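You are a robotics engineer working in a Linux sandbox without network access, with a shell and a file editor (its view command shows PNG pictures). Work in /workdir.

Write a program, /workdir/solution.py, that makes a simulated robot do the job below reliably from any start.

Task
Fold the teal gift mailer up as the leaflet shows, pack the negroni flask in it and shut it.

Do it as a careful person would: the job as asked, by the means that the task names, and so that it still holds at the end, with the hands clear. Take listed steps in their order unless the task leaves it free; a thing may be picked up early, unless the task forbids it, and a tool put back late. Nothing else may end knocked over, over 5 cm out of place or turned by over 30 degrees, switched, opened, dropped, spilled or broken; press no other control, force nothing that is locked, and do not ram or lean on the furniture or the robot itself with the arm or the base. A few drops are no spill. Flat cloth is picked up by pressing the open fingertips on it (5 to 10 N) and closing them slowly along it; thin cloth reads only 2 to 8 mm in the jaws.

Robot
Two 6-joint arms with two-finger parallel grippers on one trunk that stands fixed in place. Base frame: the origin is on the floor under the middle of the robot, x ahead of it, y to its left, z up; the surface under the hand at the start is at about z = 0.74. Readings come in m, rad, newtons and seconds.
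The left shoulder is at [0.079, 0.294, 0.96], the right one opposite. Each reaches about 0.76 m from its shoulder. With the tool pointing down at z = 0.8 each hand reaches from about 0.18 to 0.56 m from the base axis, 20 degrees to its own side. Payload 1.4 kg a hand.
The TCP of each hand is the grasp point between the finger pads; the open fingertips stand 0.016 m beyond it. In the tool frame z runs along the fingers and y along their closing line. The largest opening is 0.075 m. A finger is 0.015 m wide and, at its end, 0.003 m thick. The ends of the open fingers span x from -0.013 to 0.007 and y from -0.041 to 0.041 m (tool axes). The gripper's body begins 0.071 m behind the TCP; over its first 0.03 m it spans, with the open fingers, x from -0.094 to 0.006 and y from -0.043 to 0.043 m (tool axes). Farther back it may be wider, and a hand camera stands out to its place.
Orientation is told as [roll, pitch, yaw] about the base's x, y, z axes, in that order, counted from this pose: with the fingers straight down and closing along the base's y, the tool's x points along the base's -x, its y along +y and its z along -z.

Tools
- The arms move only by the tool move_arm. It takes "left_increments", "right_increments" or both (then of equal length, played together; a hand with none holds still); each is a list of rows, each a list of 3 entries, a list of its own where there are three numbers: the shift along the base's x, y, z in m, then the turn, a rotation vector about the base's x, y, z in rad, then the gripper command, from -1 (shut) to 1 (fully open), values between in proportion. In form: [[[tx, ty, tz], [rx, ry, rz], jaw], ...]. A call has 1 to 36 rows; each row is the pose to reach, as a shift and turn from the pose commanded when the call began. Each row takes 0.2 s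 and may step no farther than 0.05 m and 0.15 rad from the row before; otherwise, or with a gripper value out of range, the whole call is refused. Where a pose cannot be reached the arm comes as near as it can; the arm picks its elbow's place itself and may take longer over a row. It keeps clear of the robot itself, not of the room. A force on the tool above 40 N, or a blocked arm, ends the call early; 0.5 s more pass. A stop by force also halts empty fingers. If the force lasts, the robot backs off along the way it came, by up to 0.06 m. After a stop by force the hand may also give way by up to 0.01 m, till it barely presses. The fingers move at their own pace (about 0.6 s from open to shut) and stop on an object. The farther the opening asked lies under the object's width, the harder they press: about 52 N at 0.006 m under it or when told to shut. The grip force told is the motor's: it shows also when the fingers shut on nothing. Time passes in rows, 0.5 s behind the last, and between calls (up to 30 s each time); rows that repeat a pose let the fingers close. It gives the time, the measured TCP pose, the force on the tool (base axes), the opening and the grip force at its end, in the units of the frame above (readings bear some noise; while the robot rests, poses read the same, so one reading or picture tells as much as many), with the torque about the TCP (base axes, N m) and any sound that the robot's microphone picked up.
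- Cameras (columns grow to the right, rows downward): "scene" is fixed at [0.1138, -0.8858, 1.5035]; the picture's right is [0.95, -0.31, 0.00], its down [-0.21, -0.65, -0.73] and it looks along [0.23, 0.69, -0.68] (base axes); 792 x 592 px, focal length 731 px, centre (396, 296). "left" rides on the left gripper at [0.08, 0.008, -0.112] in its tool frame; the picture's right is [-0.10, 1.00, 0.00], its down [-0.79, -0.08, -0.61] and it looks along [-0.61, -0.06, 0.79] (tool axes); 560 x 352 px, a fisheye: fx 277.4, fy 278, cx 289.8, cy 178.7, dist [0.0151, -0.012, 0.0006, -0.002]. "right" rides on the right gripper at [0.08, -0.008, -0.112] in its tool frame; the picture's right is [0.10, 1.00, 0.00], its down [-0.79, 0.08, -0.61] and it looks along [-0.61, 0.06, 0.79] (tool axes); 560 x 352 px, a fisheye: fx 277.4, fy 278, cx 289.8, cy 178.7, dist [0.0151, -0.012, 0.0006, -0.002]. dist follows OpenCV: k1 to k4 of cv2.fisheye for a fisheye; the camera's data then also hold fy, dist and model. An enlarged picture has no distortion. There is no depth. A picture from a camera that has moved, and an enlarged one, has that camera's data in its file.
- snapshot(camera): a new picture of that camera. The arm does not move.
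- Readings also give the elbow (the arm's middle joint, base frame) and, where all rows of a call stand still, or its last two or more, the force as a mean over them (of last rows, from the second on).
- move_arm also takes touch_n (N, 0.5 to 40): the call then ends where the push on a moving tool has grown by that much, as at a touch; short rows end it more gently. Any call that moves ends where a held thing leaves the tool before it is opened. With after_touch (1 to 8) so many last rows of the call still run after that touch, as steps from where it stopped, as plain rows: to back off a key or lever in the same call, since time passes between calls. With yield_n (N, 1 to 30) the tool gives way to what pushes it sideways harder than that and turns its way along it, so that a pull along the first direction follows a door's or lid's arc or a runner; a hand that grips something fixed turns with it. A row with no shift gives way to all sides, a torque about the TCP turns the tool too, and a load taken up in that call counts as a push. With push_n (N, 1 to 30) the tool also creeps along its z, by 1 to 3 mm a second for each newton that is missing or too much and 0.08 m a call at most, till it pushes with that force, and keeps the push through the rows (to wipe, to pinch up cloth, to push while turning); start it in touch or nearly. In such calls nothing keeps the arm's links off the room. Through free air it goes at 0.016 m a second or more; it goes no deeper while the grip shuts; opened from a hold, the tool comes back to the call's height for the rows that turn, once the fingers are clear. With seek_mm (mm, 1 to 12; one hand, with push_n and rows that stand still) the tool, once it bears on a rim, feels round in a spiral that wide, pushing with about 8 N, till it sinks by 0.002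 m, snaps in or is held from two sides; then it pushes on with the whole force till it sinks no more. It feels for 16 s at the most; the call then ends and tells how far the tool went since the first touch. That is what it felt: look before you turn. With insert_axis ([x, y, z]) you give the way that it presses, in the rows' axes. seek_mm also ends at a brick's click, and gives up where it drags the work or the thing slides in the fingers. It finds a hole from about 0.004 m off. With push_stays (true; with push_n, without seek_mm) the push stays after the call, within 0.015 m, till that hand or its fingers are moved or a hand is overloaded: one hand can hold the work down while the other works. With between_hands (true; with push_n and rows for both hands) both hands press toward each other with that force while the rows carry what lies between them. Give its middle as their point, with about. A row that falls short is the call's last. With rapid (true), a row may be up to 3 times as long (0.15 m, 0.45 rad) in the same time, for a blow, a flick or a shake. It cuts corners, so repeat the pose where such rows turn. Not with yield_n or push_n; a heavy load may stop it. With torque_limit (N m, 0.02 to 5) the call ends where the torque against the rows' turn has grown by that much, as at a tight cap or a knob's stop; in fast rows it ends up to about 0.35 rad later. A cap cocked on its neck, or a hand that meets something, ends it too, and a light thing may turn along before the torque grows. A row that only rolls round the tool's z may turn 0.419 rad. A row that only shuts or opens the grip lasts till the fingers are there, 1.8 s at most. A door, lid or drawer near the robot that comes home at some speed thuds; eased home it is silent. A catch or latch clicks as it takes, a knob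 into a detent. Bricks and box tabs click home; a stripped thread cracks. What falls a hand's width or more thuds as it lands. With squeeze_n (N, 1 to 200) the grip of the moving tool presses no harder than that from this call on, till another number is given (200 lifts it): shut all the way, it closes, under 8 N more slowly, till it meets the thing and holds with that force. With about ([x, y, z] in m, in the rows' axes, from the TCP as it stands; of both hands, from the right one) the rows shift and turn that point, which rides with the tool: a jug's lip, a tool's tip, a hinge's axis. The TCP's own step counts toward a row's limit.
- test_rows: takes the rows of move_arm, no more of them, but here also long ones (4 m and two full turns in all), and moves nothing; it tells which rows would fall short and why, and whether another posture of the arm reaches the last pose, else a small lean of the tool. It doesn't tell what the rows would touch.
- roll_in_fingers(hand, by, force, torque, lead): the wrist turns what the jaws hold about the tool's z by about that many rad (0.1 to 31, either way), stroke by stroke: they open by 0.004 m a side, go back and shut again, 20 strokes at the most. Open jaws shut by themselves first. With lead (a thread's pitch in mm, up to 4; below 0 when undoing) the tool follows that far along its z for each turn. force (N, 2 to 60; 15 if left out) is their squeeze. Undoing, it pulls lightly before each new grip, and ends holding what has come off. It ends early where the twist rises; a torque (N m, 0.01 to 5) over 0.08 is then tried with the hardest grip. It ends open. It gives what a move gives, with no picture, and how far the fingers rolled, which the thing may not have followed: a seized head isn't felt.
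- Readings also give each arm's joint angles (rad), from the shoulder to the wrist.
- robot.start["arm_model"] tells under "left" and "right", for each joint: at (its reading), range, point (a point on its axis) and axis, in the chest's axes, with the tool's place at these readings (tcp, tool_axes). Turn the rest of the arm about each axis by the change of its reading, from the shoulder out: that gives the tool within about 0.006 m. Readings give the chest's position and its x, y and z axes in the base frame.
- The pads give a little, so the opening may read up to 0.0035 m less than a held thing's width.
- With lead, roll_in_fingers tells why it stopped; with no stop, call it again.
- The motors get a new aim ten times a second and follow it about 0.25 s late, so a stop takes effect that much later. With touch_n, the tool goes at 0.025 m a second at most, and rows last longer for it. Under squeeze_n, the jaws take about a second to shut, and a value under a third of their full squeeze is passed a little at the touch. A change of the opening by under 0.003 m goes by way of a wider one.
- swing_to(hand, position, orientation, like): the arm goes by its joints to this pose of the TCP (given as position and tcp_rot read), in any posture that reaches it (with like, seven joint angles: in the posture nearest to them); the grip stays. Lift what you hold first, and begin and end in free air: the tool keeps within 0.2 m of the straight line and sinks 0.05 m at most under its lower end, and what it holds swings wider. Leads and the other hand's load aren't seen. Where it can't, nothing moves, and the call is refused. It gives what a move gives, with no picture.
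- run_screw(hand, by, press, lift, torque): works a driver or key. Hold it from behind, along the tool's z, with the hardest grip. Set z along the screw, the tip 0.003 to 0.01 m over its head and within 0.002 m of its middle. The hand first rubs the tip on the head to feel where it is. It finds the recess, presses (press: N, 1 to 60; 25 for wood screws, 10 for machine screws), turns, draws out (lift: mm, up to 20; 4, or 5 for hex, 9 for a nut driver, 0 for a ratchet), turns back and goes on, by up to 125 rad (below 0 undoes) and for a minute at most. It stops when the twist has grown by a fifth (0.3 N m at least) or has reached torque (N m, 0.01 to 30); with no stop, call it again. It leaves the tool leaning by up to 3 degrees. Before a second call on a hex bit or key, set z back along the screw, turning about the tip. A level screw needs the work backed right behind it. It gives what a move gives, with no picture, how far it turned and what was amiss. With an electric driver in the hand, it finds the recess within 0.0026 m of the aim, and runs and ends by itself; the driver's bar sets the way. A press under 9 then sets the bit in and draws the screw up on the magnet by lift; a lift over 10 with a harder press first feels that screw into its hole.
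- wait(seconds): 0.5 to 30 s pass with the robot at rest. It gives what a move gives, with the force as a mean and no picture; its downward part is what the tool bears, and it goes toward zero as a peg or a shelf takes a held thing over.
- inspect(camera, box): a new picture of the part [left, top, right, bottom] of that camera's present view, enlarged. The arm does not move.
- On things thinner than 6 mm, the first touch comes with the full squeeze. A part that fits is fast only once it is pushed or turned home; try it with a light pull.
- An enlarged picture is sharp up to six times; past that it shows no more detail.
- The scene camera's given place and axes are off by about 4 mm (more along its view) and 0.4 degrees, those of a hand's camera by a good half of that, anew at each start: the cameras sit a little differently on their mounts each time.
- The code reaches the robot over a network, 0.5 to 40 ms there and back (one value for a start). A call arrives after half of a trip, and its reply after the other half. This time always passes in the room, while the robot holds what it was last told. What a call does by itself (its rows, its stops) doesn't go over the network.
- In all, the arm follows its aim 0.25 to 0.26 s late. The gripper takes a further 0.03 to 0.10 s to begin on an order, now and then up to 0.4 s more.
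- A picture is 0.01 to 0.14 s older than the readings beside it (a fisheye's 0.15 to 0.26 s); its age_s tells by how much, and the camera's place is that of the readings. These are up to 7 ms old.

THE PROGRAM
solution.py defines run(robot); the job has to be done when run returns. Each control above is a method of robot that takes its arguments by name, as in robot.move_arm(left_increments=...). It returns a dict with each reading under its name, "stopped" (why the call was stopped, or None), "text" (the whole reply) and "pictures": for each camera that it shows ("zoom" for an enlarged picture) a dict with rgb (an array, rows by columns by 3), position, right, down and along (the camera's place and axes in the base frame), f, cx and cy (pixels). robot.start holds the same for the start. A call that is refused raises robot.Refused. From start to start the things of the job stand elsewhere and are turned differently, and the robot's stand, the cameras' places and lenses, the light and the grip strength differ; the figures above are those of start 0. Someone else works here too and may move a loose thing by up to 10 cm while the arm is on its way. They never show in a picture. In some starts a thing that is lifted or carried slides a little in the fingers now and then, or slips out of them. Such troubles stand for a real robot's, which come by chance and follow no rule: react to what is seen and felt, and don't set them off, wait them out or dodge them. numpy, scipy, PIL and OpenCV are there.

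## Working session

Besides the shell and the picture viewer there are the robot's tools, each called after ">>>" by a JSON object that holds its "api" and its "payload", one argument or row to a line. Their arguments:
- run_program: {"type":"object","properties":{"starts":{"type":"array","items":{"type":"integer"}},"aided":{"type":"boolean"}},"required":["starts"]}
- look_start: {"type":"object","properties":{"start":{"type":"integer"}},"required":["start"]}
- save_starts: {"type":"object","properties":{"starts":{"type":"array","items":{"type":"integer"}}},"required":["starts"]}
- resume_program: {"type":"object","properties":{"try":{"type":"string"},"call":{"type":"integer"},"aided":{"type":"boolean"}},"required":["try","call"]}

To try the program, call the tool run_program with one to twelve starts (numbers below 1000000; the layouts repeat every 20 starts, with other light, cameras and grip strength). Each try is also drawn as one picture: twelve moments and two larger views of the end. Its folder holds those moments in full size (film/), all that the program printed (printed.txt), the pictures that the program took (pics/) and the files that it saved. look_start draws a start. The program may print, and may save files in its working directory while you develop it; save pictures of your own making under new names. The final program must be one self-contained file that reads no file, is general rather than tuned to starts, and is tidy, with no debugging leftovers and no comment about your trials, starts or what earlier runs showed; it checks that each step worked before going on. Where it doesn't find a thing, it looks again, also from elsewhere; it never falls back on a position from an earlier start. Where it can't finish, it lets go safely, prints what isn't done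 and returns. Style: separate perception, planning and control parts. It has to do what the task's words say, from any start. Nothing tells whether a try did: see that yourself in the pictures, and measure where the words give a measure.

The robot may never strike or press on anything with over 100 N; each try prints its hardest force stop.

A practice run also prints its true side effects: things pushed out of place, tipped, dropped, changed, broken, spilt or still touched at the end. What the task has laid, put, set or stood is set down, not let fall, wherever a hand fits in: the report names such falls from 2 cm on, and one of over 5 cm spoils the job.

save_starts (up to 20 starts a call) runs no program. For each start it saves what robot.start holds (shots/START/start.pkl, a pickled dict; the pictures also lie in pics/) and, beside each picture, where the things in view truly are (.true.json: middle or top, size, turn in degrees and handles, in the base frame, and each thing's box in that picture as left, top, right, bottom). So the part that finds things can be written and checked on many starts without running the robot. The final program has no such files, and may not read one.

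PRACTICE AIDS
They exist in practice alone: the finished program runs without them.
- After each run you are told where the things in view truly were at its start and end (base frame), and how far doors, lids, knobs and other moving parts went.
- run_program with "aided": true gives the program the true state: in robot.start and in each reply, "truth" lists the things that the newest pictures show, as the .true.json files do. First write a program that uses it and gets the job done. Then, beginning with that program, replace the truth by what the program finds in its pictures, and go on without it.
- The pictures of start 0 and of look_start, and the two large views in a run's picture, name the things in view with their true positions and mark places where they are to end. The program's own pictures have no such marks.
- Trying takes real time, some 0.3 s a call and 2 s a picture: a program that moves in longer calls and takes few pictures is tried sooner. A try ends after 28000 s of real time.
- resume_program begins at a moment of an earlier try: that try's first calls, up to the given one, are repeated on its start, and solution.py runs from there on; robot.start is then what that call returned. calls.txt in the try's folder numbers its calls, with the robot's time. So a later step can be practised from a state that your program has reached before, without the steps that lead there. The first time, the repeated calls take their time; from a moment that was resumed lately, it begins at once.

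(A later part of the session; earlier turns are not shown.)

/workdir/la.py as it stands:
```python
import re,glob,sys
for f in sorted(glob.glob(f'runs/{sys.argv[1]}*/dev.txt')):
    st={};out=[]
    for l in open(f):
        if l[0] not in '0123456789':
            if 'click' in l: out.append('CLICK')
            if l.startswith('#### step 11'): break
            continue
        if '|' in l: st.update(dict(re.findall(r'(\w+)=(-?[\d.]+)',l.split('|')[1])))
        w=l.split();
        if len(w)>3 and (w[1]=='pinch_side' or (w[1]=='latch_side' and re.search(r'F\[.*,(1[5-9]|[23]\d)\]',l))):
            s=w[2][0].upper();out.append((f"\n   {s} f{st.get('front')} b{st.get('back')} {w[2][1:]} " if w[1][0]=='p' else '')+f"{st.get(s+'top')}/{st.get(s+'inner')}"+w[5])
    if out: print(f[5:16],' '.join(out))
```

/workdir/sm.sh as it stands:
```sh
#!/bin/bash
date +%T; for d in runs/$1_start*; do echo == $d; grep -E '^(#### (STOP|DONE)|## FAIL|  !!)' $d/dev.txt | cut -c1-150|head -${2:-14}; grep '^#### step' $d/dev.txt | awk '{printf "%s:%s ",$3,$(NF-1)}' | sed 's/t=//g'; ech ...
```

>>> {"api": "run_program", "payload": {
  "starts": [44,46,48,51,55,58,59,57],
  "aided": true
}}

```text
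start 44: the program ran to its end; ended at 849 s after 505 calls; force stops 2, the hardest at 63 N; side effects: none; picture: runs/089_start44/film.png
truly, at the start (base frame, m): teal gift mailer middle [0.343, -0.178, 0.741], turned -65.0 degrees; negroni flask middle [0.522, 0.067, 0.753], turned 84.0 degrees; teal gift mailer inside top [0.347, -0.177, 0.743], turned -65.0 degrees; teal gift mailer left inner wall middle [0.267, -0.013, 0.741], turned to 0.0 degrees (shut 90.0, open 0.0); teal gift mailer front wall middle [0.269, -0.212, 0.741], turned to 0.0 degrees (shut 90.0, open 0.0); teal gift mailer left wall top middle [0.279, -0.041, 0.741], turned to 0.0 degrees (shut 90.0, open 0.0); teal gift mailer right front ear middle [0.318, -0.315, 0.741], turned to -0.0 degrees (shut 90.0, open 0.0); teal gift mailer left outer wall middle [0.292, -0.069, 0.741], turned to -0.0 degrees (shut 90.0, open 0.0); teal gift mailer right outer wall middle [0.394, -0.288, 0.741], turned to -0.0 degrees (shut 90.0, open 0.0); teal gift mailer left back ear middle [0.368, -0.042, 0.741], turned to 0.0 degrees (shut 90.0, open 0.0); teal gift mailer right wall top middle [0.407, -0.316, 0.741], turned to 0.0 degrees (shut 90.0, open 0.0); teal gift mailer left front ear middle [0.223, -0.109, 0.741], turned to -0.0 degrees (shut 90.0, open 0.0); teal gift mailer back wall middle [0.417, -0.144, 0.741], turned to -0.0 degrees (shut 90.0, open 0.0); teal gift mailer right inner wall middle [0.42, -0.344, 0.741], turned to 0.0 degrees (shut 90.0, open 0.0); teal gift mailer right back ear middle [0.464, -0.248, 0.741], turned to 0.0 degrees (shut 90.0, open 0.0); teal gift mailer left lid wing middle [0.448, -0.018, 0.741], turned to 0.0 degrees (shut 90.0, open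 0.0)
truly, at the end (base frame, m): teal gift mailer middle [0.408, 0.094, 0.741], turned -81.0 degrees; negroni flask middle [0.416, 0.096, 0.756], turned 10.0 degrees; teal gift mailer inside top [0.412, 0.095, 0.743], turned -81.0 degrees; teal gift mailer left lid wing middle [0.413, 0.18, 0.842], turned to 86.4 degrees (shut 90.0, open 0.0); teal gift mailer right lid wing middle [0.441, 0.015, 0.842], turned to 85.0 degrees (shut 90.0, open 0.0); teal gift mailer tuck flap middle [0.409, 0.095, 0.901], turned to 64.2 degrees (shut 90.0, open 0.0); teal gift mailer left wall top middle [0.393, 0.183, 0.797], turned to 87.0 degrees (shut 90.0, open 0.0); teal gift mailer right wall top middle [0.422, 0.005, 0.796], turned to 93.5 degrees (shut 90.0, open 0.0); teal gift mailer left outer wall middle [0.392, 0.187, 0.769], turned to 89.5 degrees (shut 90.0, open 0.0); teal gift mailer left inner wall middle [0.393, 0.18, 0.77], turned to 92.2 degrees (shut 90.0, open 0.0); teal gift mailer right outer wall middle [0.423, 0.002, 0.769], turned to 89.5 degrees (shut 90.0, open 0.0); teal gift mailer right inner wall middle [0.422, 0.009, 0.769], turned to 85.7 degrees (shut 90.0, open 0.0); teal gift mailer lid middle [0.446, 0.101, 0.847], turned to 14.6 degrees (shut 90.0, open 0.0); teal gift mailer front wall middle [0.354, 0.085, 0.769], turned to 88.8 degrees (shut 90.0, open 0.0); teal gift mailer back wall middle [0.46, 0.103, 0.769], turned to 91.0 degrees (shut 90.0, open 0.0); door lever middle [0.039, 0.472, 1.021], turned to -0.0 degrees (shut 0.0, open 40.0)
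truly, parts that move: teal gift mailer left inner wall turns from 90 (shut) to 0 (open) degrees: 0 at the start, -1.6 to 108.1 on the way, 92.2 at the end; teal gift mailer front wall turns from 90 (shut) to 0 (open) degrees: 0 at the start, 0 to 143.4 on the way, 88.8 at the end; teal gift mailer left wall top turns from 90 (shut) to 0 (open) degrees: 0 at the start, -1.6 to 96.8 on the way, 87 at the end; teal gift mailer right front ear turns from 90 (shut) to 0 (open) degrees: -0 at the start, -19.9 to 136.1 on the way, 89.5 at the end; teal gift mailer left outer wall turns from 90 (shut) to 0 (open) degrees: -0 at the start, -4.7 to 90.8 on the way, 89.5 at the end; teal gift mailer right outer wall turns from 90 (shut) to 0 (open) degrees: -0 at the start, -0 to 90.5 on the way, 89.5 at the end; teal gift mailer left back ear turns from 90 (shut) to 0 (open) degrees: 0 at the start, -5 to 143.2 on the way, 89.5 at the end; teal gift mailer right wall top turns from 90 (shut) to 0 (open) degrees: 0 at the start, 0 to 98.3 on the way, 93.5 at the end

start 46: the program ran to its end; ended at 735 s after 448 calls; force stops 0; side effects: none; picture: runs/089_start46/film.png
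truly, at the start (base frame, m): teal gift mailer middle [0.323, -0.154, 0.741], turned -92.0 degrees; negroni flask middle [0.421, 0.186, 0.753], turned -140.0 degrees; teal gift mailer inside top [0.327, -0.154, 0.743], turned -92.0 degrees; teal gift mailer right outer wall middle [0.32, -0.275, 0.741], turned to -0.0 degrees (shut 90.0, open 0.0); teal gift mailer left inner wall middle [0.328, 0.028, 0.741], turned to 0.0 degrees (shut 90.0, open 0.0); teal gift mailer right wall top middle [0.319, -0.306, 0.741], turned to 0.0 degrees (shut 90.0, open 0.0); teal gift mailer right front ear middle [0.24, -0.265, 0.741], turned to -0.0 degrees (shut 90.0, open 0.0); teal gift mailer left wall top middle [0.327, -0.002, 0.741], turned to 0.0 degrees (shut 90.0, open 0.0); teal gift mailer right inner wall middle [0.318, -0.336, 0.741], turned to 0.0 degrees (shut 90.0, open 0.0); teal gift mailer right back ear middle [0.4, -0.27, 0.741], turned to 0.0 degrees (shut 90.0, open 0.0); teal gift mailer left outer wall middle [0.327, -0.033, 0.741], turned to -0.0 degrees (shut 90.0, open 0.0); teal gift mailer front wall middle [0.242, -0.152, 0.741], turned to 0.0 degrees (shut 90.0, open 0.0); teal gift mailer back wall middle [0.405, -0.156, 0.741], turned to -0.0 degrees (shut 90.0, open 0.0); teal gift mailer left front ear middle [0.246, -0.038, 0.741], turned to -0.0 degrees (shut 90.0, open 0.0); teal gift mailer left back ear middle [0.406, -0.043, 0.741], turned to 0.0 degrees (shut 90.0, open 0.0); teal gift mailer right lid wing middle [0.483, -0.26, 0.741], turned to 0.0 degrees (shut 90.0, open 0.0)
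truly, at the end (base frame, m): teal gift mailer right wall top middle [0.391, -0.022, 0.796], turned to 93.5 degrees (shut 90.0, open 0.0); teal gift mailer left wall top middle [0.378, 0.158, 0.797], turned to 87.0 degrees (shut 90.0, open 0.0); teal gift mailer right outer wall middle [0.391, -0.026, 0.769], turned to 89.5 degrees (shut 90.0, open 0.0); teal gift mailer right lid wing middle [0.395, -0.015, 0.774], turned to 87.6 degrees (shut 90.0, open 0.0); teal gift mailer right inner wall middle [0.39, -0.019, 0.769], turned to 86.9 degrees (shut 90.0, open 0.0); teal gift mailer left outer wall middle [0.377, 0.161, 0.769], turned to 89.5 degrees (shut 90.0, open 0.0); teal gift mailer left lid wing middle [0.384, 0.15, 0.774], turned to 88.9 degrees (shut 90.0, open 0.0); teal gift mailer left inner wall middle [0.378, 0.154, 0.77], turned to 92.3 degrees (shut 90.0, open 0.0); teal gift mailer lid middle [0.39, 0.068, 0.794], turned to 96.5 degrees (shut 90.0, open 0.0); teal gift mailer front wall middle [0.33, 0.064, 0.769], turned to 89.0 degrees (shut 90.0, open 0.0); teal gift mailer tuck flap middle [0.335, 0.064, 0.768], turned to 82.4 degrees (shut 90.0, open 0.0); teal gift mailer back wall middle [0.44, 0.072, 0.769], turned to 86.0 degrees (shut 90.0, open 0.0); door lever middle [-0.011, 0.522, 1.021], turned to -0.0 degrees (shut 0.0, open 40.0)
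truly, parts that move: teal gift mailer right outer wall turns from 90 (shut) to 0 (open) degrees: -0 at the start, -0.2 to 90.5 on the way, 89.5 at the end; teal gift mailer left inner wall turns from 90 (shut) to 0 (open) degrees: 0 at the start, -1.6 to 108.7 on the way, 92.3 at the end; teal gift mailer right wall top turns from 90 (shut) to 0 (open) degrees: 0 at the start, 0 to 98.6 on the way, 93.5 at the end; teal gift mailer right front ear turns from 90 (shut) to 0 (open) degrees: -0 at the start, -12 to 144.8 on the way, 89.5 at the end; teal gift mailer left wall top turns from 90 (shut) to 0 (open) degrees: 0 at the start, -1.6 to 96.8 on the way, 87 at the end; teal gift mailer right inner wall turns from 90 (shut) to 0 (open) degrees: 0 at the start, 0 to 106.5 on the way, 86.9 at the end; teal gift mailer right back ear turns from 90 (shut) to 0 (open) degrees: 0 at the start, -3.4 to 146 on the way, 89.4 at the end; teal gift mailer left outer wall turns from 90 (shut) to 0 (open) degrees: -0 at the start, -2.7 to 90 on the way, 89.5 at the end

start 48: the program ran to its end; ended at 916 s after 564 calls; force stops 0; side effects: none; picture: runs/089_start48/film.png
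truly, at the start (base frame, m): teal gift mailer middle [0.255, -0.125, 0.741], turned -122.0 degrees; negroni flask middle [0.279, 0.32, 0.753], turned 46.0 degrees; teal gift mailer inside top [0.258, -0.127, 0.743], turned -122.0 degrees; teal gift mailer lid middle [0.392, -0.209, 0.741], turned to -0.0 degrees (shut 90.0, open 0.0); teal gift mailer back wall middle [0.324, -0.167, 0.741], turned to -0.0 degrees (shut 90.0, open 0.0); teal gift mailer tuck flap middle [0.457, -0.249, 0.741], turned to -0.0 degrees (shut 90.0, open 0.0); teal gift mailer right lid wing middle [0.34, -0.296, 0.741], turned to 0.0 degrees (shut 90.0, open 0.0); teal gift mailer left lid wing middle [0.446, -0.123, 0.741], turned to 0.0 degrees (shut 90.0, open 0.0); teal gift mailer right back ear middle [0.264, -0.263, 0.741], turned to 0.0 degrees (shut 90.0, open 0.0); teal gift mailer left back ear middle [0.382, -0.07, 0.741], turned to 0.0 degrees (shut 90.0, open 0.0); teal gift mailer right outer wall middle [0.191, -0.228, 0.741], turned to -0.0 degrees (shut 90.0, open 0.0); teal gift mailer left inner wall middle [0.35, 0.031, 0.741], turned to 0.0 degrees (shut 90.0, open 0.0); teal gift mailer left wall top middle [0.334, 0.005, 0.741], turned to 0.0 degrees (shut 90.0, open 0.0); teal gift mailer left front ear middle [0.246, 0.014, 0.741], turned to -0.0 degrees (shut 90.0, open 0.0); teal gift mailer right wall top middle [0.175, -0.254, 0.741], turned to 0.0 degrees (shut 90.0, open 0.0); teal gift mailer left outer wall middle [0.318, -0.021, 0.741], turned to -0.0 degrees (shut 90.0, open 0.0)
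truly, at the end (base frame, m): teal gift mailer right wall top middle [0.391, -0.025, 0.796], turned to 93.8 degrees (shut 90.0, open 0.0); teal gift mailer left wall top middle [0.387, 0.155, 0.797], turned to 79.7 degrees (shut 90.0, open 0.0); teal gift mailer right lid wing middle [0.393, -0.018, 0.774], turned to 87.6 degrees (shut 90.0, open 0.0); teal gift mailer right outer wall middle [0.391, -0.029, 0.769], turned to 89.5 degrees (shut 90.0, open 0.0); teal gift mailer right inner wall middle [0.391, -0.022, 0.769], turned to 86.7 degrees (shut 90.0, open 0.0); teal gift mailer left lid wing middle [0.389, 0.147, 0.774], turned to 88.9 degrees (shut 90.0, open 0.0); teal gift mailer left outer wall middle [0.387, 0.158, 0.769], turned to 89.6 degrees (shut 90.0, open 0.0); teal gift mailer left inner wall middle [0.387, 0.151, 0.771], turned to 99.5 degrees (shut 90.0, open 0.0); teal gift mailer lid middle [0.391, 0.065, 0.794], turned to 93.0 degrees (shut 90.0, open 0.0); teal gift mailer front wall middle [0.334, 0.064, 0.769], turned to 87.8 degrees (shut 90.0, open 0.0); teal gift mailer tuck flap middle [0.339, 0.064, 0.768], turned to 86.3 degrees (shut 90.0, open 0.0); teal gift mailer back wall middle [0.443, 0.066, 0.769], turned to 89.5 degrees (shut 90.0, open 0.0)
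truly, parts that move: teal gift mailer lid turns from 90 (shut) to 0 (open) degrees: -0 at the start, -15.9 to 93 on the way, 93 at the end; teal gift mailer back wall turns from 90 (shut) to 0 (open) degrees: -0 at the start, -0.1 to 137.4 on the way, 89.5 at the end; teal gift mailer tuck flap turns from 90 (shut) to 0 (open) degrees: -0 at the start, -7.1 to 127.2 on the way, 86.3 at the end; teal gift mailer right lid wing turns from 90 (shut) to 0 (open) degrees: 0 at the start, 0 to 153.3 on the way, 87.6 at the end; teal gift mailer left lid wing turns from 90 (shut) to 0 (open) degrees: 0 at the start, -1.4 to 151.6 on the way, 88.9 at the end; teal gift mailer right back ear turns from 90 (shut) to 0 (open) degrees: 0 at the start, -4.5 to 146 on the way, 89.5 at the end; teal gift mailer left back ear turns from 90 (shut) to 0 (open) degrees: 0 at the start, -4.5 to 147.1 on the way, 89.5 at the end; teal gift mailer right outer wall turns from 90 (shut) to 0 (open) degrees: -0 at the start, -0.1 to 90.5 on the way, 89.5 at the end

start 51: the program ran to its end; ended at 812 s after 493 calls; force stops 0; side effects: none; picture: runs/089_start51/film.png
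truly, at the start (base frame, m): teal gift mailer middle [0.318, -0.037, 0.741], turned -87.0 degrees; negroni flask middle [0.543, 0.172, 0.753], turned 168.0 degrees; teal gift mailer inside top [0.322, -0.037, 0.743], turned -87.0 degrees; teal gift mailer right outer wall middle [0.324, -0.158, 0.741], turned to -0.0 degrees (shut 90.0, open 0.0); teal gift mailer right wall top middle [0.326, -0.189, 0.741], turned to 0.0 degrees (shut 90.0, open 0.0); teal gift mailer right front ear middle [0.244, -0.155, 0.741], turned to -0.0 degrees (shut 90.0, open 0.0); teal gift mailer right inner wall middle [0.327, -0.219, 0.741], turned to 0.0 degrees (shut 90.0, open 0.0); teal gift mailer right back ear middle [0.404, -0.147, 0.741], turned to 0.0 degrees (shut 90.0, open 0.0); teal gift mailer front wall middle [0.237, -0.042, 0.741], turned to -0.0 degrees (shut 90.0, open 0.0); teal gift mailer back wall middle [0.399, -0.033, 0.741], turned to -0.0 degrees (shut 90.0, open 0.0); teal gift mailer right lid wing middle [0.485, -0.131, 0.741], turned to 0.0 degrees (shut 90.0, open 0.0); teal gift mailer lid middle [0.479, -0.029, 0.741], turned to -0.0 degrees (shut 90.0, open 0.0); teal gift mailer left outer wall middle [0.311, 0.083, 0.741], turned to -0.0 degrees (shut 90.0, open 0.0); teal gift mailer left front ear middle [0.232, 0.072, 0.741], turned to -0.0 degrees (shut 90.0, open 0.0); teal gift mailer left back ear middle [0.392, 0.08, 0.741], turned to 0.0 degrees (shut 90.0, open 0.0); teal gift mailer left wall top middle [0.31, 0.114, 0.741], turned to 0.0 degrees (shut 90.0, open 0.0)
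truly, at the end (base frame, m): teal gift mailer middle [0.46, -0.037, 0.741], turned -77.0 degrees; negroni flask middle [0.457, -0.028, 0.756], turned -158.0 degrees; teal gift mailer inside top [0.464, -0.036, 0.743], turned -77.0 degrees; teal gift mailer right lid wing middle [0.495, -0.115, 0.841], turned to 85.9 degrees (shut 90.0, open 0.0); teal gift mailer left lid wing middle [0.458, 0.048, 0.841], turned to 85.8 degrees (shut 90.0, open 0.0); teal gift mailer tuck flap middle [0.456, -0.038, 0.9], turned to 60.4 degrees (shut 90.0, open 0.0); teal gift mailer right wall top middle [0.48, -0.125, 0.796], turned to 92.7 degrees (shut 90.0, open 0.0); teal gift mailer left wall top middle [0.44, 0.051, 0.797], turned to 86.6 degrees (shut 90.0, open 0.0); teal gift mailer right outer wall middle [0.481, -0.128, 0.769], turned to 89.5 degrees (shut 90.0, open 0.0); teal gift mailer left outer wall middle [0.439, 0.054, 0.769], turned to 89.5 degrees (shut 90.0, open 0.0); teal gift mailer left inner wall middle [0.441, 0.047, 0.77], turned to 92.7 degrees (shut 90.0, open 0.0); teal gift mailer right inner wall middle [0.48, -0.121, 0.769], turned to 86.6 degrees (shut 90.0, open 0.0); teal gift mailer lid middle [0.495, -0.029, 0.846], turned to 17.2 degrees (shut 90.0, open 0.0); teal gift mailer front wall middle [0.408, -0.049, 0.769], turned to 91.4 degrees (shut 90.0, open 0.0); teal gift mailer back wall middle [0.512, -0.025, 0.769], turned to 91.4 degrees (shut 90.0, open 0.0); mailer leaflet middle [0.706, -0.401, 0.873], turned -90.0 degrees
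truly, parts that move: teal gift mailer right outer wall turns from 90 (shut) to 0 (open) degrees: -0 at the start, -0.2 to 90.5 on the way, 89.5 at the end; teal gift mailer right wall top turns from 90 (shut) to 0 (open) degrees: 0 at the start, 0 to 98.4 on the way, 92.7 at the end; teal gift mailer right front ear turns from 90 (shut) to 0 (open) degrees: -0 at the start, -14.8 to 144.9 on the way, 89.5 at the end; teal gift mailer right inner wall turns from 90 (shut) to 0 (open) degrees: 0 at the start, 0 to 108.8 on the way, 86.6 at the end; teal gift mailer right back ear turns from 90 (shut) to 0 (open) degrees: 0 at the start, -4 to 144.2 on the way, 89.5 at the end; teal gift mailer front wall turns from 90 (shut) to 0 (open) degrees: -0 at the start, -0 to 141.8 on the way, 91.4 at the end; teal gift mailer back wall turns from 90 (shut) to 0 (open) degrees: -0 at the start, -0 to 137.2 on the way, 91.4 at the end; teal gift mailer right lid wing turns from 90 (shut) to 0 (open) degrees: 0 at the start, 0 to 149.5 on the way, 85.9 at the end

start 55: the program ran to its end; ended at 777 s after 471 calls; force stops 0; side effects: none; picture: runs/089_start55/film.png
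truly, at the start (base frame, m): teal gift mailer middle [0.304, -0.124, 0.741], turned -80.0 degrees; negroni flask middle [0.29, 0.257, 0.753], turned 41.0 degrees; teal gift mailer inside top [0.308, -0.123, 0.743], turned -80.0 degrees; teal gift mailer left inner wall middle [0.273, 0.056, 0.741], turned to 0.0 degrees (shut 90.0, open 0.0); teal gift mailer left wall top middle [0.278, 0.026, 0.741], turned to 0.0 degrees (shut 90.0, open 0.0); teal gift mailer right outer wall middle [0.324, -0.243, 0.741], turned to -0.0 degrees (shut 90.0, open 0.0); teal gift mailer left outer wall middle [0.283, -0.004, 0.741], turned to -0.0 degrees (shut 90.0, open 0.0); teal gift mailer right back ear middle [0.402, -0.222, 0.741], turned to 0.0 degrees (shut 90.0, open 0.0); teal gift mailer right wall top middle [0.329, -0.273, 0.741], turned to 0.0 degrees (shut 90.0, open 0.0); teal gift mailer left front ear middle [0.206, -0.025, 0.741], turned to -0.0 degrees (shut 90.0, open 0.0); teal gift mailer right inner wall middle [0.335, -0.303, 0.741], turned to 0.0 degrees (shut 90.0, open 0.0); teal gift mailer right front ear middle [0.244, -0.249, 0.741], turned to -0.0 degrees (shut 90.0, open 0.0); teal gift mailer back wall middle [0.384, -0.11, 0.741], turned to -0.0 degrees (shut 90.0, open 0.0); teal gift mailer left back ear middle [0.364, 0.002, 0.741], turned to 0.0 degrees (shut 90.0, open 0.0); teal gift mailer front wall middle [0.224, -0.137, 0.741], turned to 0.0 degrees (shut 90.0, open 0.0); teal gift mailer right lid wing middle [0.481, -0.197, 0.741], turned to 0.0 degrees (shut 90.0, open 0.0)
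truly, at the end (base frame, m): teal gift mailer right wall top middle [0.379, -0.014, 0.796], turned to 93.6 degrees (shut 90.0, open 0.0); teal gift mailer left wall top middle [0.358, 0.165, 0.797], turned to 83.9 degrees (shut 90.0, open 0.0); teal gift mailer right front ear middle [0.348, -0.017, 0.769], turned to 89.4 degrees (shut 90.0, open 0.0); teal gift mailer left front ear middle [0.327, 0.162, 0.769], turned to 89.4 degrees (shut 90.0, open 0.0); teal gift mailer right lid wing middle [0.381, -0.006, 0.774], turned to 87.6 degrees (shut 90.0, open 0.0); teal gift mailer right outer wall middle [0.38, -0.017, 0.769], turned to 89.5 degrees (shut 90.0, open 0.0); teal gift mailer right inner wall middle [0.379, -0.011, 0.769], turned to 86.8 degrees (shut 90.0, open 0.0); teal gift mailer left lid wing middle [0.362, 0.158, 0.774], turned to 88.9 degrees (shut 90.0, open 0.0); teal gift mailer left outer wall middle [0.358, 0.169, 0.769], turned to 89.5 degrees (shut 90.0, open 0.0); teal gift mailer left inner wall middle [0.359, 0.162, 0.77], turned to 95.4 degrees (shut 90.0, open 0.0); teal gift mailer lid middle [0.371, 0.076, 0.794], turned to 93.8 degrees (shut 90.0, open 0.0); teal gift mailer front wall middle [0.314, 0.069, 0.769], turned to 87.2 degrees (shut 90.0, open 0.0); teal gift mailer tuck flap middle [0.319, 0.07, 0.768], turned to 85.4 degrees (shut 90.0, open 0.0); teal gift mailer back wall middle [0.423, 0.082, 0.769], turned to 88.7 degrees (shut 90.0, open 0.0)
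truly, parts that move: teal gift mailer left inner wall turns from 90 (shut) to 0 (open) degrees: 0 at the start, -1.6 to 111.5 on the way, 95.4 at the end; teal gift mailer left wall top turns from 90 (shut) to 0 (open) degrees: 0 at the start, -1.6 to 94 on the way, 83.9 at the end; teal gift mailer right outer wall turns from 90 (shut) to 0 (open) degrees: -0 at the start, -0.1 to 90.5 on the way, 89.5 at the end; teal gift mailer left outer wall turns from 90 (shut) to 0 (open) degrees: -0 at the start, -5.1 to 90.8 on the way, 89.5 at the end; teal gift mailer right back ear turns from 90 (shut) to 0 (open) degrees: 0 at the start, 0 to 146.8 on the way, 89.5 at the end; teal gift mailer right wall top turns from 90 (shut) to 0 (open) degrees: 0 at the start, 0 to 98.8 on the way, 93.6 at the end; teal gift mailer left front ear turns from 90 (shut) to 0 (open) degrees: -0 at the start, -13.2 to 141 on the way, 89.4 at the end; teal gift mailer right inner wall turns from 90 (shut) to 0 (open) degrees: 0 at the start, 0 to 105.6 on the way, 86.8 at the end

start 58: the program ran to its end; ended at 904 s after 534 calls; force stops 2, the hardest at 57 N; side effects: none; picture: runs/089_start58/film.png
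truly, at the start (base frame, m): teal gift mailer middle [0.426, -0.072, 0.741], turned -131.0 degrees; negroni flask middle [0.61, 0.149, 0.753], turned -22.0 degrees; teal gift mailer inside top [0.429, -0.075, 0.743], turned -131.0 degrees; teal gift mailer right wall top middle [0.327, -0.187, 0.741], turned to 0.0 degrees (shut 90.0, open 0.0); teal gift mailer right front ear middle [0.291, -0.106, 0.741], turned to -0.0 degrees (shut 90.0, open 0.0); teal gift mailer right inner wall middle [0.307, -0.21, 0.741], turned to 0.0 degrees (shut 90.0, open 0.0); teal gift mailer right outer wall middle [0.347, -0.164, 0.741], turned to -0.0 degrees (shut 90.0, open 0.0); teal gift mailer right back ear middle [0.413, -0.211, 0.741], turned to 0.0 degrees (shut 90.0, open 0.0); teal gift mailer front wall middle [0.365, -0.019, 0.741], turned to 0.0 degrees (shut 90.0, open 0.0); teal gift mailer back wall middle [0.488, -0.126, 0.741], turned to -0.0 degrees (shut 90.0, open 0.0); door lever middle [0.573, 0.589, 1.021], turned to -0.0 degrees (shut 0.0, open 40.0); teal gift mailer right lid wing middle [0.483, -0.256, 0.741], turned to 0.0 degrees (shut 90.0, open 0.0); door middle [0.369, 0.793, 0.999], turned to 0.0 degrees (shut 0.0, open 100.0); teal gift mailer lid middle [0.549, -0.178, 0.741], turned to -0.0 degrees (shut 90.0, open 0.0); teal gift mailer left front ear middle [0.44, 0.066, 0.741], turned to -0.0 degrees (shut 90.0, open 0.0); teal gift mailer left outer wall middle [0.505, 0.019, 0.741], turned to -0.0 degrees (shut 90.0, open 0.0)
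truly, at the end (base frame, m): teal gift mailer right wall top middle [0.391, -0.08, 0.796], turned to 92.7 degrees (shut 90.0, open 0.0); teal gift mailer left wall top middle [0.386, 0.101, 0.797], turned to 80.5 degrees (shut 90.0, open 0.0); teal gift mailer right outer wall middle [0.391, -0.083, 0.769], turned to 89.5 degrees (shut 90.0, open 0.0); teal gift mailer right lid wing middle [0.397, -0.072, 0.774], turned to 88.9 degrees (shut 90.0, open 0.0); teal gift mailer right inner wall middle [0.391, -0.076, 0.769], turned to 86.6 degrees (shut 90.0, open 0.0); teal gift mailer left outer wall middle [0.386, 0.104, 0.769], turned to 89.5 degrees (shut 90.0, open 0.0); teal gift mailer left inner wall middle [0.387, 0.097, 0.771], turned to 98.6 degrees (shut 90.0, open 0.0); teal gift mailer left lid wing middle [0.393, 0.093, 0.774], turned to 88.9 degrees (shut 90.0, open 0.0); teal gift mailer lid middle [0.395, 0.011, 0.794], turned to 97.7 degrees (shut 90.0, open 0.0); teal gift mailer front wall middle [0.334, 0.009, 0.769], turned to 88.3 degrees (shut 90.0, open 0.0); teal gift mailer tuck flap middle [0.34, 0.01, 0.768], turned to 81.0 degrees (shut 90.0, open 0.0); teal gift mailer back wall middle [0.445, 0.012, 0.769], turned to 84.9 degrees (shut 90.0, open 0.0); mailer leaflet middle [0.233, -0.533, 0.873], turned -135.0 degrees
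truly, parts that move: teal gift mailer right wall top turns from 90 (shut) to 0 (open) degrees: 0 at the start, 0 to 93.8 on the way, 92.7 at the end; teal gift mailer right front ear turns from 90 (shut) to 0 (open) degrees: -0 at the start, -20.3 to 147.4 on the way, 89.4 at the end; teal gift mailer right inner wall turns from 90 (shut) to 0 (open) degrees: 0 at the start, 0 to 106.6 on the way, 86.6 at the end; teal gift mailer right outer wall turns from 90 (shut) to 0 (open) degrees: -0 at the start, -0 to 90.5 on the way, 89.5 at the end; teal gift mailer right back ear turns from 90 (shut) to 0 (open) degrees: 0 at the start, -0.3 to 145.1 on the way, 89.4 at the end; teal gift mailer front wall turns from 90 (shut) to 0 (open) degrees: 0 at the start, 0 to 143.6 on the way, 88.3 at the end; teal gift mailer back wall turns from 90 (shut) to 0 (open) degrees: -0 at the start, -0 to 137 on the way, 84.9 at the end; door lever turns from 0 (shut) to 40 (open) degrees: -0 at the start, -0 to -0 on the way, -0 at the end

start 59: the program ran to its end; ended at 826 s after 490 calls; force stops 1, the hardest at 40 N; side effects: none; picture: runs/089_start59/film.png
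truly, at the start (base frame, m): teal gift mailer middle [0.297, -0.099, 0.741], turned -123.0 degrees; negroni flask middle [0.605, 0.027, 0.753], turned 45.0 degrees; teal gift mailer inside top [0.301, -0.102, 0.743], turned -123.0 degrees; teal gift mailer back wall middle [0.366, -0.144, 0.741], turned to -0.0 degrees (shut 90.0, open 0.0); teal gift mailer right back ear middle [0.304, -0.238, 0.741], turned to 0.0 degrees (shut 90.0, open 0.0); teal gift mailer left front ear middle [0.291, 0.039, 0.741], turned to -0.0 degrees (shut 90.0, open 0.0); teal gift mailer right lid wing middle [0.379, -0.273, 0.741], turned to 0.0 degrees (shut 90.0, open 0.0); teal gift mailer left inner wall middle [0.396, 0.054, 0.741], turned to 0.0 degrees (shut 90.0, open 0.0); teal gift mailer lid middle [0.433, -0.187, 0.741], turned to -0.0 degrees (shut 90.0, open 0.0); teal gift mailer left wall top middle [0.379, 0.028, 0.741], turned to 0.0 degrees (shut 90.0, open 0.0); teal gift mailer left outer wall middle [0.363, 0.002, 0.741], turned to -0.0 degrees (shut 90.0, open 0.0); teal gift mailer right outer wall middle [0.232, -0.201, 0.741], turned to -0.0 degrees (shut 90.0, open 0.0); teal gift mailer right wall top middle [0.215, -0.227, 0.741], turned to 0.0 degrees (shut 90.0, open 0.0); teal gift mailer tuck flap middle [0.497, -0.228, 0.741], turned to -0.0 degrees (shut 90.0, open 0.0); teal gift mailer right inner wall middle [0.199, -0.253, 0.741], turned to 0.0 degrees (shut 90.0, open 0.0); teal gift mailer left back ear middle [0.426, -0.047, 0.741], turned to 0.0 degrees (shut 90.0, open 0.0)
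truly, at the end (base frame, m): teal gift mailer right wall top middle [0.379, -0.038, 0.796], turned to 93.1 degrees (shut 90.0, open 0.0); teal gift mailer left wall top middle [0.369, 0.143, 0.797], turned to 83.9 degrees (shut 90.0, open 0.0); teal gift mailer right outer wall middle [0.379, -0.041, 0.769], turned to 89.5 degrees (shut 90.0, open 0.0); teal gift mailer right lid wing middle [0.385, -0.03, 0.774], turned to 88.1 degrees (shut 90.0, open 0.0); teal gift mailer right inner wall middle [0.379, -0.034, 0.769], turned to 86.9 degrees (shut 90.0, open 0.0); teal gift mailer left outer wall middle [0.369, 0.146, 0.769], turned to 89.5 degrees (shut 90.0, open 0.0); teal gift mailer left inner wall middle [0.37, 0.139, 0.77], turned to 95.3 degrees (shut 90.0, open 0.0); teal gift mailer left lid wing middle [0.376, 0.135, 0.774], turned to 88.9 degrees (shut 90.0, open 0.0); teal gift mailer lid middle [0.381, 0.053, 0.794], turned to 97.6 degrees (shut 90.0, open 0.0); teal gift mailer front wall middle [0.32, 0.05, 0.769], turned to 88.9 degrees (shut 90.0, open 0.0); teal gift mailer tuck flap middle [0.326, 0.05, 0.768], turned to 81.1 degrees (shut 90.0, open 0.0); teal gift mailer back wall middle [0.431, 0.055, 0.769], turned to 84.9 degrees (shut 90.0, open 0.0)
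truly, parts that move: teal gift mailer back wall turns from 90 (shut) to 0 (open) degrees: -0 at the start, -0.2 to 137.4 on the way, 84.9 at the end; teal gift mailer right back ear turns from 90 (shut) to 0 (open) degrees: 0 at the start, -4.6 to 144.7 on the way, 89.4 at the end; teal gift mailer left front ear turns from 90 (shut) to 0 (open) degrees: -0 at the start, -23.5 to 139.6 on the way, 89.5 at the end; teal gift mailer right lid wing turns from 90 (shut) to 0 (open) degrees: 0 at the start, 0 to 150.1 on the way, 88.1 at the end; teal gift mailer left inner wall turns from 90 (shut) to 0 (open) degrees: 0 at the start, -1.6 to 108.9 on the way, 95.3 at the end; teal gift mailer lid turns from 90 (shut) to 0 (open) degrees: -0 at the start, -14.1 to 97.8 on the way, 97.6 at the end; teal gift mailer left wall top turns from 90 (shut) to 0 (open) degrees: 0 at the start, -1.6 to 98 on the way, 83.9 at the end; teal gift mailer left outer wall turns from 90 (shut) to 0 (open) degrees: -0 at the start, -3.7 to 90.5 on the way, 89.5 at the end

start 57: the program ran to its end; ended at 749 s after 437 calls; force stops 0; side effects: none; picture: runs/089_start57/film.png
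truly, at the start (base frame, m): teal gift mailer middle [0.351, -0.052, 0.741], turned -58.0 degrees; negroni flask middle [0.486, 0.235, 0.753], turned -9.0 degrees; teal gift mailer inside top [0.354, -0.05, 0.743], turned -58.0 degrees; teal gift mailer left inner wall middle [0.254, 0.103, 0.741], turned to 0.0 degrees (shut 90.0, open 0.0); teal gift mailer left back ear middle [0.359, 0.087, 0.741], turned to 0.0 degrees (shut 90.0, open 0.0); teal gift mailer left wall top middle [0.27, 0.077, 0.741], turned to 0.0 degrees (shut 90.0, open 0.0); teal gift mailer left outer wall middle [0.287, 0.051, 0.741], turned to -0.0 degrees (shut 90.0, open 0.0); teal gift mailer left lid wing middle [0.434, 0.121, 0.741], turned to 0.0 degrees (shut 90.0, open 0.0); teal gift mailer left front ear middle [0.223, 0.002, 0.741], turned to -0.0 degrees (shut 90.0, open 0.0); teal gift mailer front wall middle [0.282, -0.095, 0.741], turned to 0.0 degrees (shut 90.0, open 0.0); teal gift mailer right front ear middle [0.344, -0.19, 0.741], turned to -0.0 degrees (shut 90.0, open 0.0); teal gift mailer back wall middle [0.42, -0.008, 0.741], turned to -0.0 degrees (shut 90.0, open 0.0); teal gift mailer right outer wall middle [0.415, -0.154, 0.741], turned to -0.0 degrees (shut 90.0, open 0.0); teal gift mailer right wall top middle [0.432, -0.18, 0.741], turned to 0.0 degrees (shut 90.0, open 0.0); teal gift mailer lid middle [0.488, 0.034, 0.741], turned to -0.0 degrees (shut 90.0, open 0.0); teal gift mailer right inner wall middle [0.448, -0.206, 0.741], turned to 0.0 degrees (shut 90.0, open 0.0)
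truly, at the end (base frame, m): teal gift mailer right wall top middle [0.388, -0.018, 0.796], turned to 93.6 degrees (shut 90.0, open 0.0); teal gift mailer left wall top middle [0.38, 0.163, 0.797], turned to 84.7 degrees (shut 90.0, open 0.0); teal gift mailer right lid wing middle [0.39, -0.01, 0.774], turned to 87.6 degrees (shut 90.0, open 0.0); teal gift mailer right outer wall middle [0.388, -0.021, 0.769], turned to 89.5 degrees (shut 90.0, open 0.0); teal gift mailer right inner wall middle [0.387, -0.015, 0.769], turned to 86.9 degrees (shut 90.0, open 0.0); teal gift mailer left lid wing middle [0.384, 0.155, 0.774], turned to 88.9 degrees (shut 90.0, open 0.0); teal gift mailer left outer wall middle [0.38, 0.166, 0.769], turned to 89.5 degrees (shut 90.0, open 0.0); teal gift mailer left inner wall middle [0.38, 0.159, 0.77], turned to 94.5 degrees (shut 90.0, open 0.0); teal gift mailer lid middle [0.387, 0.072, 0.794], turned to 94.1 degrees (shut 90.0, open 0.0); teal gift mailer front wall middle [0.329, 0.07, 0.769], turned to 88.8 degrees (shut 90.0, open 0.0); teal gift mailer tuck flap middle [0.334, 0.07, 0.768], turned to 85.1 degrees (shut 90.0, open 0.0); teal gift mailer back wall middle [0.439, 0.075, 0.769], turned to 88.5 degrees (shut 90.0, open 0.0)
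truly, parts that move: teal gift mailer left inner wall turns from 90 (shut) to 0 (open) degrees: 0 at the start, -1.6 to 108.1 on the way, 94.5 at the end; teal gift mailer left back ear turns from 90 (shut) to 0 (open) degrees: 0 at the start, -7.6 to 141.8 on the way, 89.4 at the end; teal gift mailer left wall top turns from 90 (shut) to 0 (open) degrees: 0 at the start, -1.6 to 89.4 on the way, 84.7 at the end; teal gift mailer left outer wall turns from 90 (shut) to 0 (open) degrees: -0 at the start, -4.5 to 91.3 on the way, 89.5 at the end; teal gift mailer left lid wing turns from 90 (shut) to 0 (open) degrees: 0 at the start, 0 to 149.8 on the way, 88.9 at the end; teal gift mailer left front ear turns from 90 (shut) to 0 (open) degrees: -0 at the start, -11 to 139.4 on the way, 89.5 at the end; teal gift mailer front wall turns from 90 (shut) to 0 (open) degrees: 0 at the start, 0 to 137.3 on the way, 88.8 at the end; teal gift mailer right front ear turns from 90 (shut) to 0 (open) degrees: -0 at the start, -5.3 to 143.7 on the way, 89.5 at the end
```

```bash
cd /workdir && ./sm.sh 089 20 | grep -v -E 'click|held thing'; python3 la.py 089
```

```text
20:46:40
== runs/089_start44
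  !! 337 move_arm ['stopped in row 3 (right hand): the force on the tool passed its limit at 40 N (the readings are from after the stop); the commande
## FAIL 337 roll_side>latch_side an arm was stopped on its way
## FAIL 450 shut_lid>tuck_flap>push a hand is blocked
  !! 459 move_arm ['stopped in row 4 (left hand): the force on the tool passed its limit at 63 N (the readings are from after the stop); the commanded
## FAIL 459 shut_lid>carry an arm was stopped on its way
## FAIL 476 shut_lid>carry the mailer cannot be moved
## FAIL 499 shut_lid>carry the mailer cannot be moved
## FAIL 504 shut_lid the card does not stay folded
#### STOPPED 15 shut the lid the card does not stay folded
0:0 1:9 2:38 3:77 4:103 5:156 6:210 7:266 8:326 9:386 10:478 11:590 12:630 13:655 14:679 15:710 
== runs/089_start46
#### DONE t=735 real=1493
0:0 1:8 2:35 3:77 4:102 5:154 6:206 7:262 8:321 9:380 10:472 11:551 12:594 13:618 14:655 15:686 
== runs/089_start48
## FAIL 331 roll_side>seat_side>hold>feel_down there is nothing under the fingers
#### DONE t=916 real=1871
0:0 1:9 2:35 3:76 4:101 5:152 6:238 7:293 8:352 9:411 10:636 11:721 12:776 13:800 14:838 15:867 
== runs/089_start51
## FAIL 418 shut_lid>tuck_flap>push a hand is blocked
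## FAIL 459 shut_lid>tuck_flap>push a hand is blocked
## FAIL 468 shut_lid>carry>check_pinch the fingers missed the card
## FAIL 475 shut_lid>carry>check_pinch the fingers missed the card
## FAIL 482 shut_lid>carry>check_pinch the fingers missed the card
## FAIL 487 shut_lid>carry the mailer cannot be moved
## FAIL 492 shut_lid the card does not stay folded
#### STOPPED 15 shut the lid the card does not stay folded
0:0 1:10 2:37 3:71 4:95 5:146 6:185 7:240 8:299 9:359 10:449 11:528 12:568 13:592 14:629 15:660 
== runs/089_start55
#### DONE t=777 real=1644
0:0 1:9 2:33 3:75 4:100 5:151 6:236 7:291 8:350 9:410 10:524 11:602 12:644 13:668 14:692 15:723 
== runs/089_start57
#### DONE t=748 real=1497
0:0 1:9 2:32 3:53 4:77 5:128 6:214 7:269 8:328 9:388 10:480 11:564 12:606 13:630 14:667 15:697 
== runs/089_start58
  !! 283 move_arm ['stopped in row 4 (right hand): the force on the tool passed its limit at 40 N (the readings are from after the stop); the commande
## FAIL 283 roll_side>pinch_side an arm was stopped on its way
  !! 356 move_arm ["stopped in row 9 (right hand): the force on the tool passed its limit at 57 N (the readings are from after the stop) (hand on the 
## FAIL 356 roll_side>roll_over an arm was stopped on its way
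#### DONE t=904 real=1731
0:0 1:10 2:54 3:88 4:113 5:165 6:217 7:271 8:331 9:391 10:547 11:654 12:696 13:720 14:757 15:789 
== runs/089_start59
  !! 332 move_arm ['stopped in row 3 (right hand): the force on the tool passed its limit at 40 N (the readings are from after the stop); the commande
## FAIL 332 roll_side>latch_side an arm was stopped on its way
## FAIL 489 shut_lid the card does not stay folded
#### STOPPED 15 shut the lid the card does not stay folded
0:0 1:9 2:35 3:72 4:97 5:149 6:203 7:258 8:317 9:377 10:472 11:584 12:627 13:651 14:676 15:706 
089_start44 
   L f88 b88 [-18,89,9] 72/108o8.7 CLICK 81/99o9.4 81/99o9.4 
   R f88 b88 [-19,90,10] 72/108o8.7 72/108o8.7 CLICK 
   R f88 b88 [-20,89,10] 82/99o8.7 82/99o9.4
089_start46 
   L f86 b87 [-19,89,10] 72/109o8.3 CLICK 82/99o9.2 
   R f90 b87 [-18,90,11] 74/106o8.6 CLICK 81/100o9.2 81/100o9.2
089_start48 
   L f82 b82 [-20,89,9] 70/110o8.4 70/110o9.1 68/110o9.1 67/113o8.6 65/113o9.1 70/110o9.1 
   L f88 b88 [-18,89,10] 67/113o8.4 67/113o9.1 75/105o9.1 75/105o9.1 75/105o9.1 72/105o9.3 CLICK 
   R f85 b91 [-17,87,11] 67/113o8.4 67/113o8.4 CLICK 82/99o9.1 82/99o9.3
089_start51 
   L f87 b87 [-20,89,10] 72/108o8.5 CLICK 82/99o9.2 82/99o9.2 
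   R f90 b87 [-18,89,10] 71/109o8.5 CLICK 81/99o9.5
089_start55 
   L f84 b85 [-17,89,11] 69/112o8.6 77/103o9.6 77/103o9.3 77/103o9.3 CLICK 80/100o9.3 80/100o9.3 
   R f88 b89 [-19,91,9] 75/106o8.6 CLICK 81/99o9.3 81/99o9.3
089_start57 
   L f84 b86 [-21,90,11] 72/108o8.4 CLICK 80/100o9.3 
   R f89 b86 [-19,90,10] 70/110o8.4 76/105o9.2 CLICK 78/101o9.1 78/101o9.2
089_start58 
   L f88 b88 [-19,88,9] 70/110o8.5 
   L f86 b82 [-19,90,10] 70/109o8.5 77/104o9.2 CLICK 80/100o9.2 80/100o9.4 
   R f90 b82 [-18,91,10] 74/106o8.6 CLICK 80/100o9.2 80/100o9.2
089_start59 
   L f88 b88 [-16,88,10] 71/109o8.4 CLICK 81/99o9.5 81/99o9.5 
   R f90 b88 [-18,89,10] 75/105o8.7 75/105o8.7 CLICK 
   R f90 b88 [-19,90,9] 82/99o8.4 82/99o9.2
```

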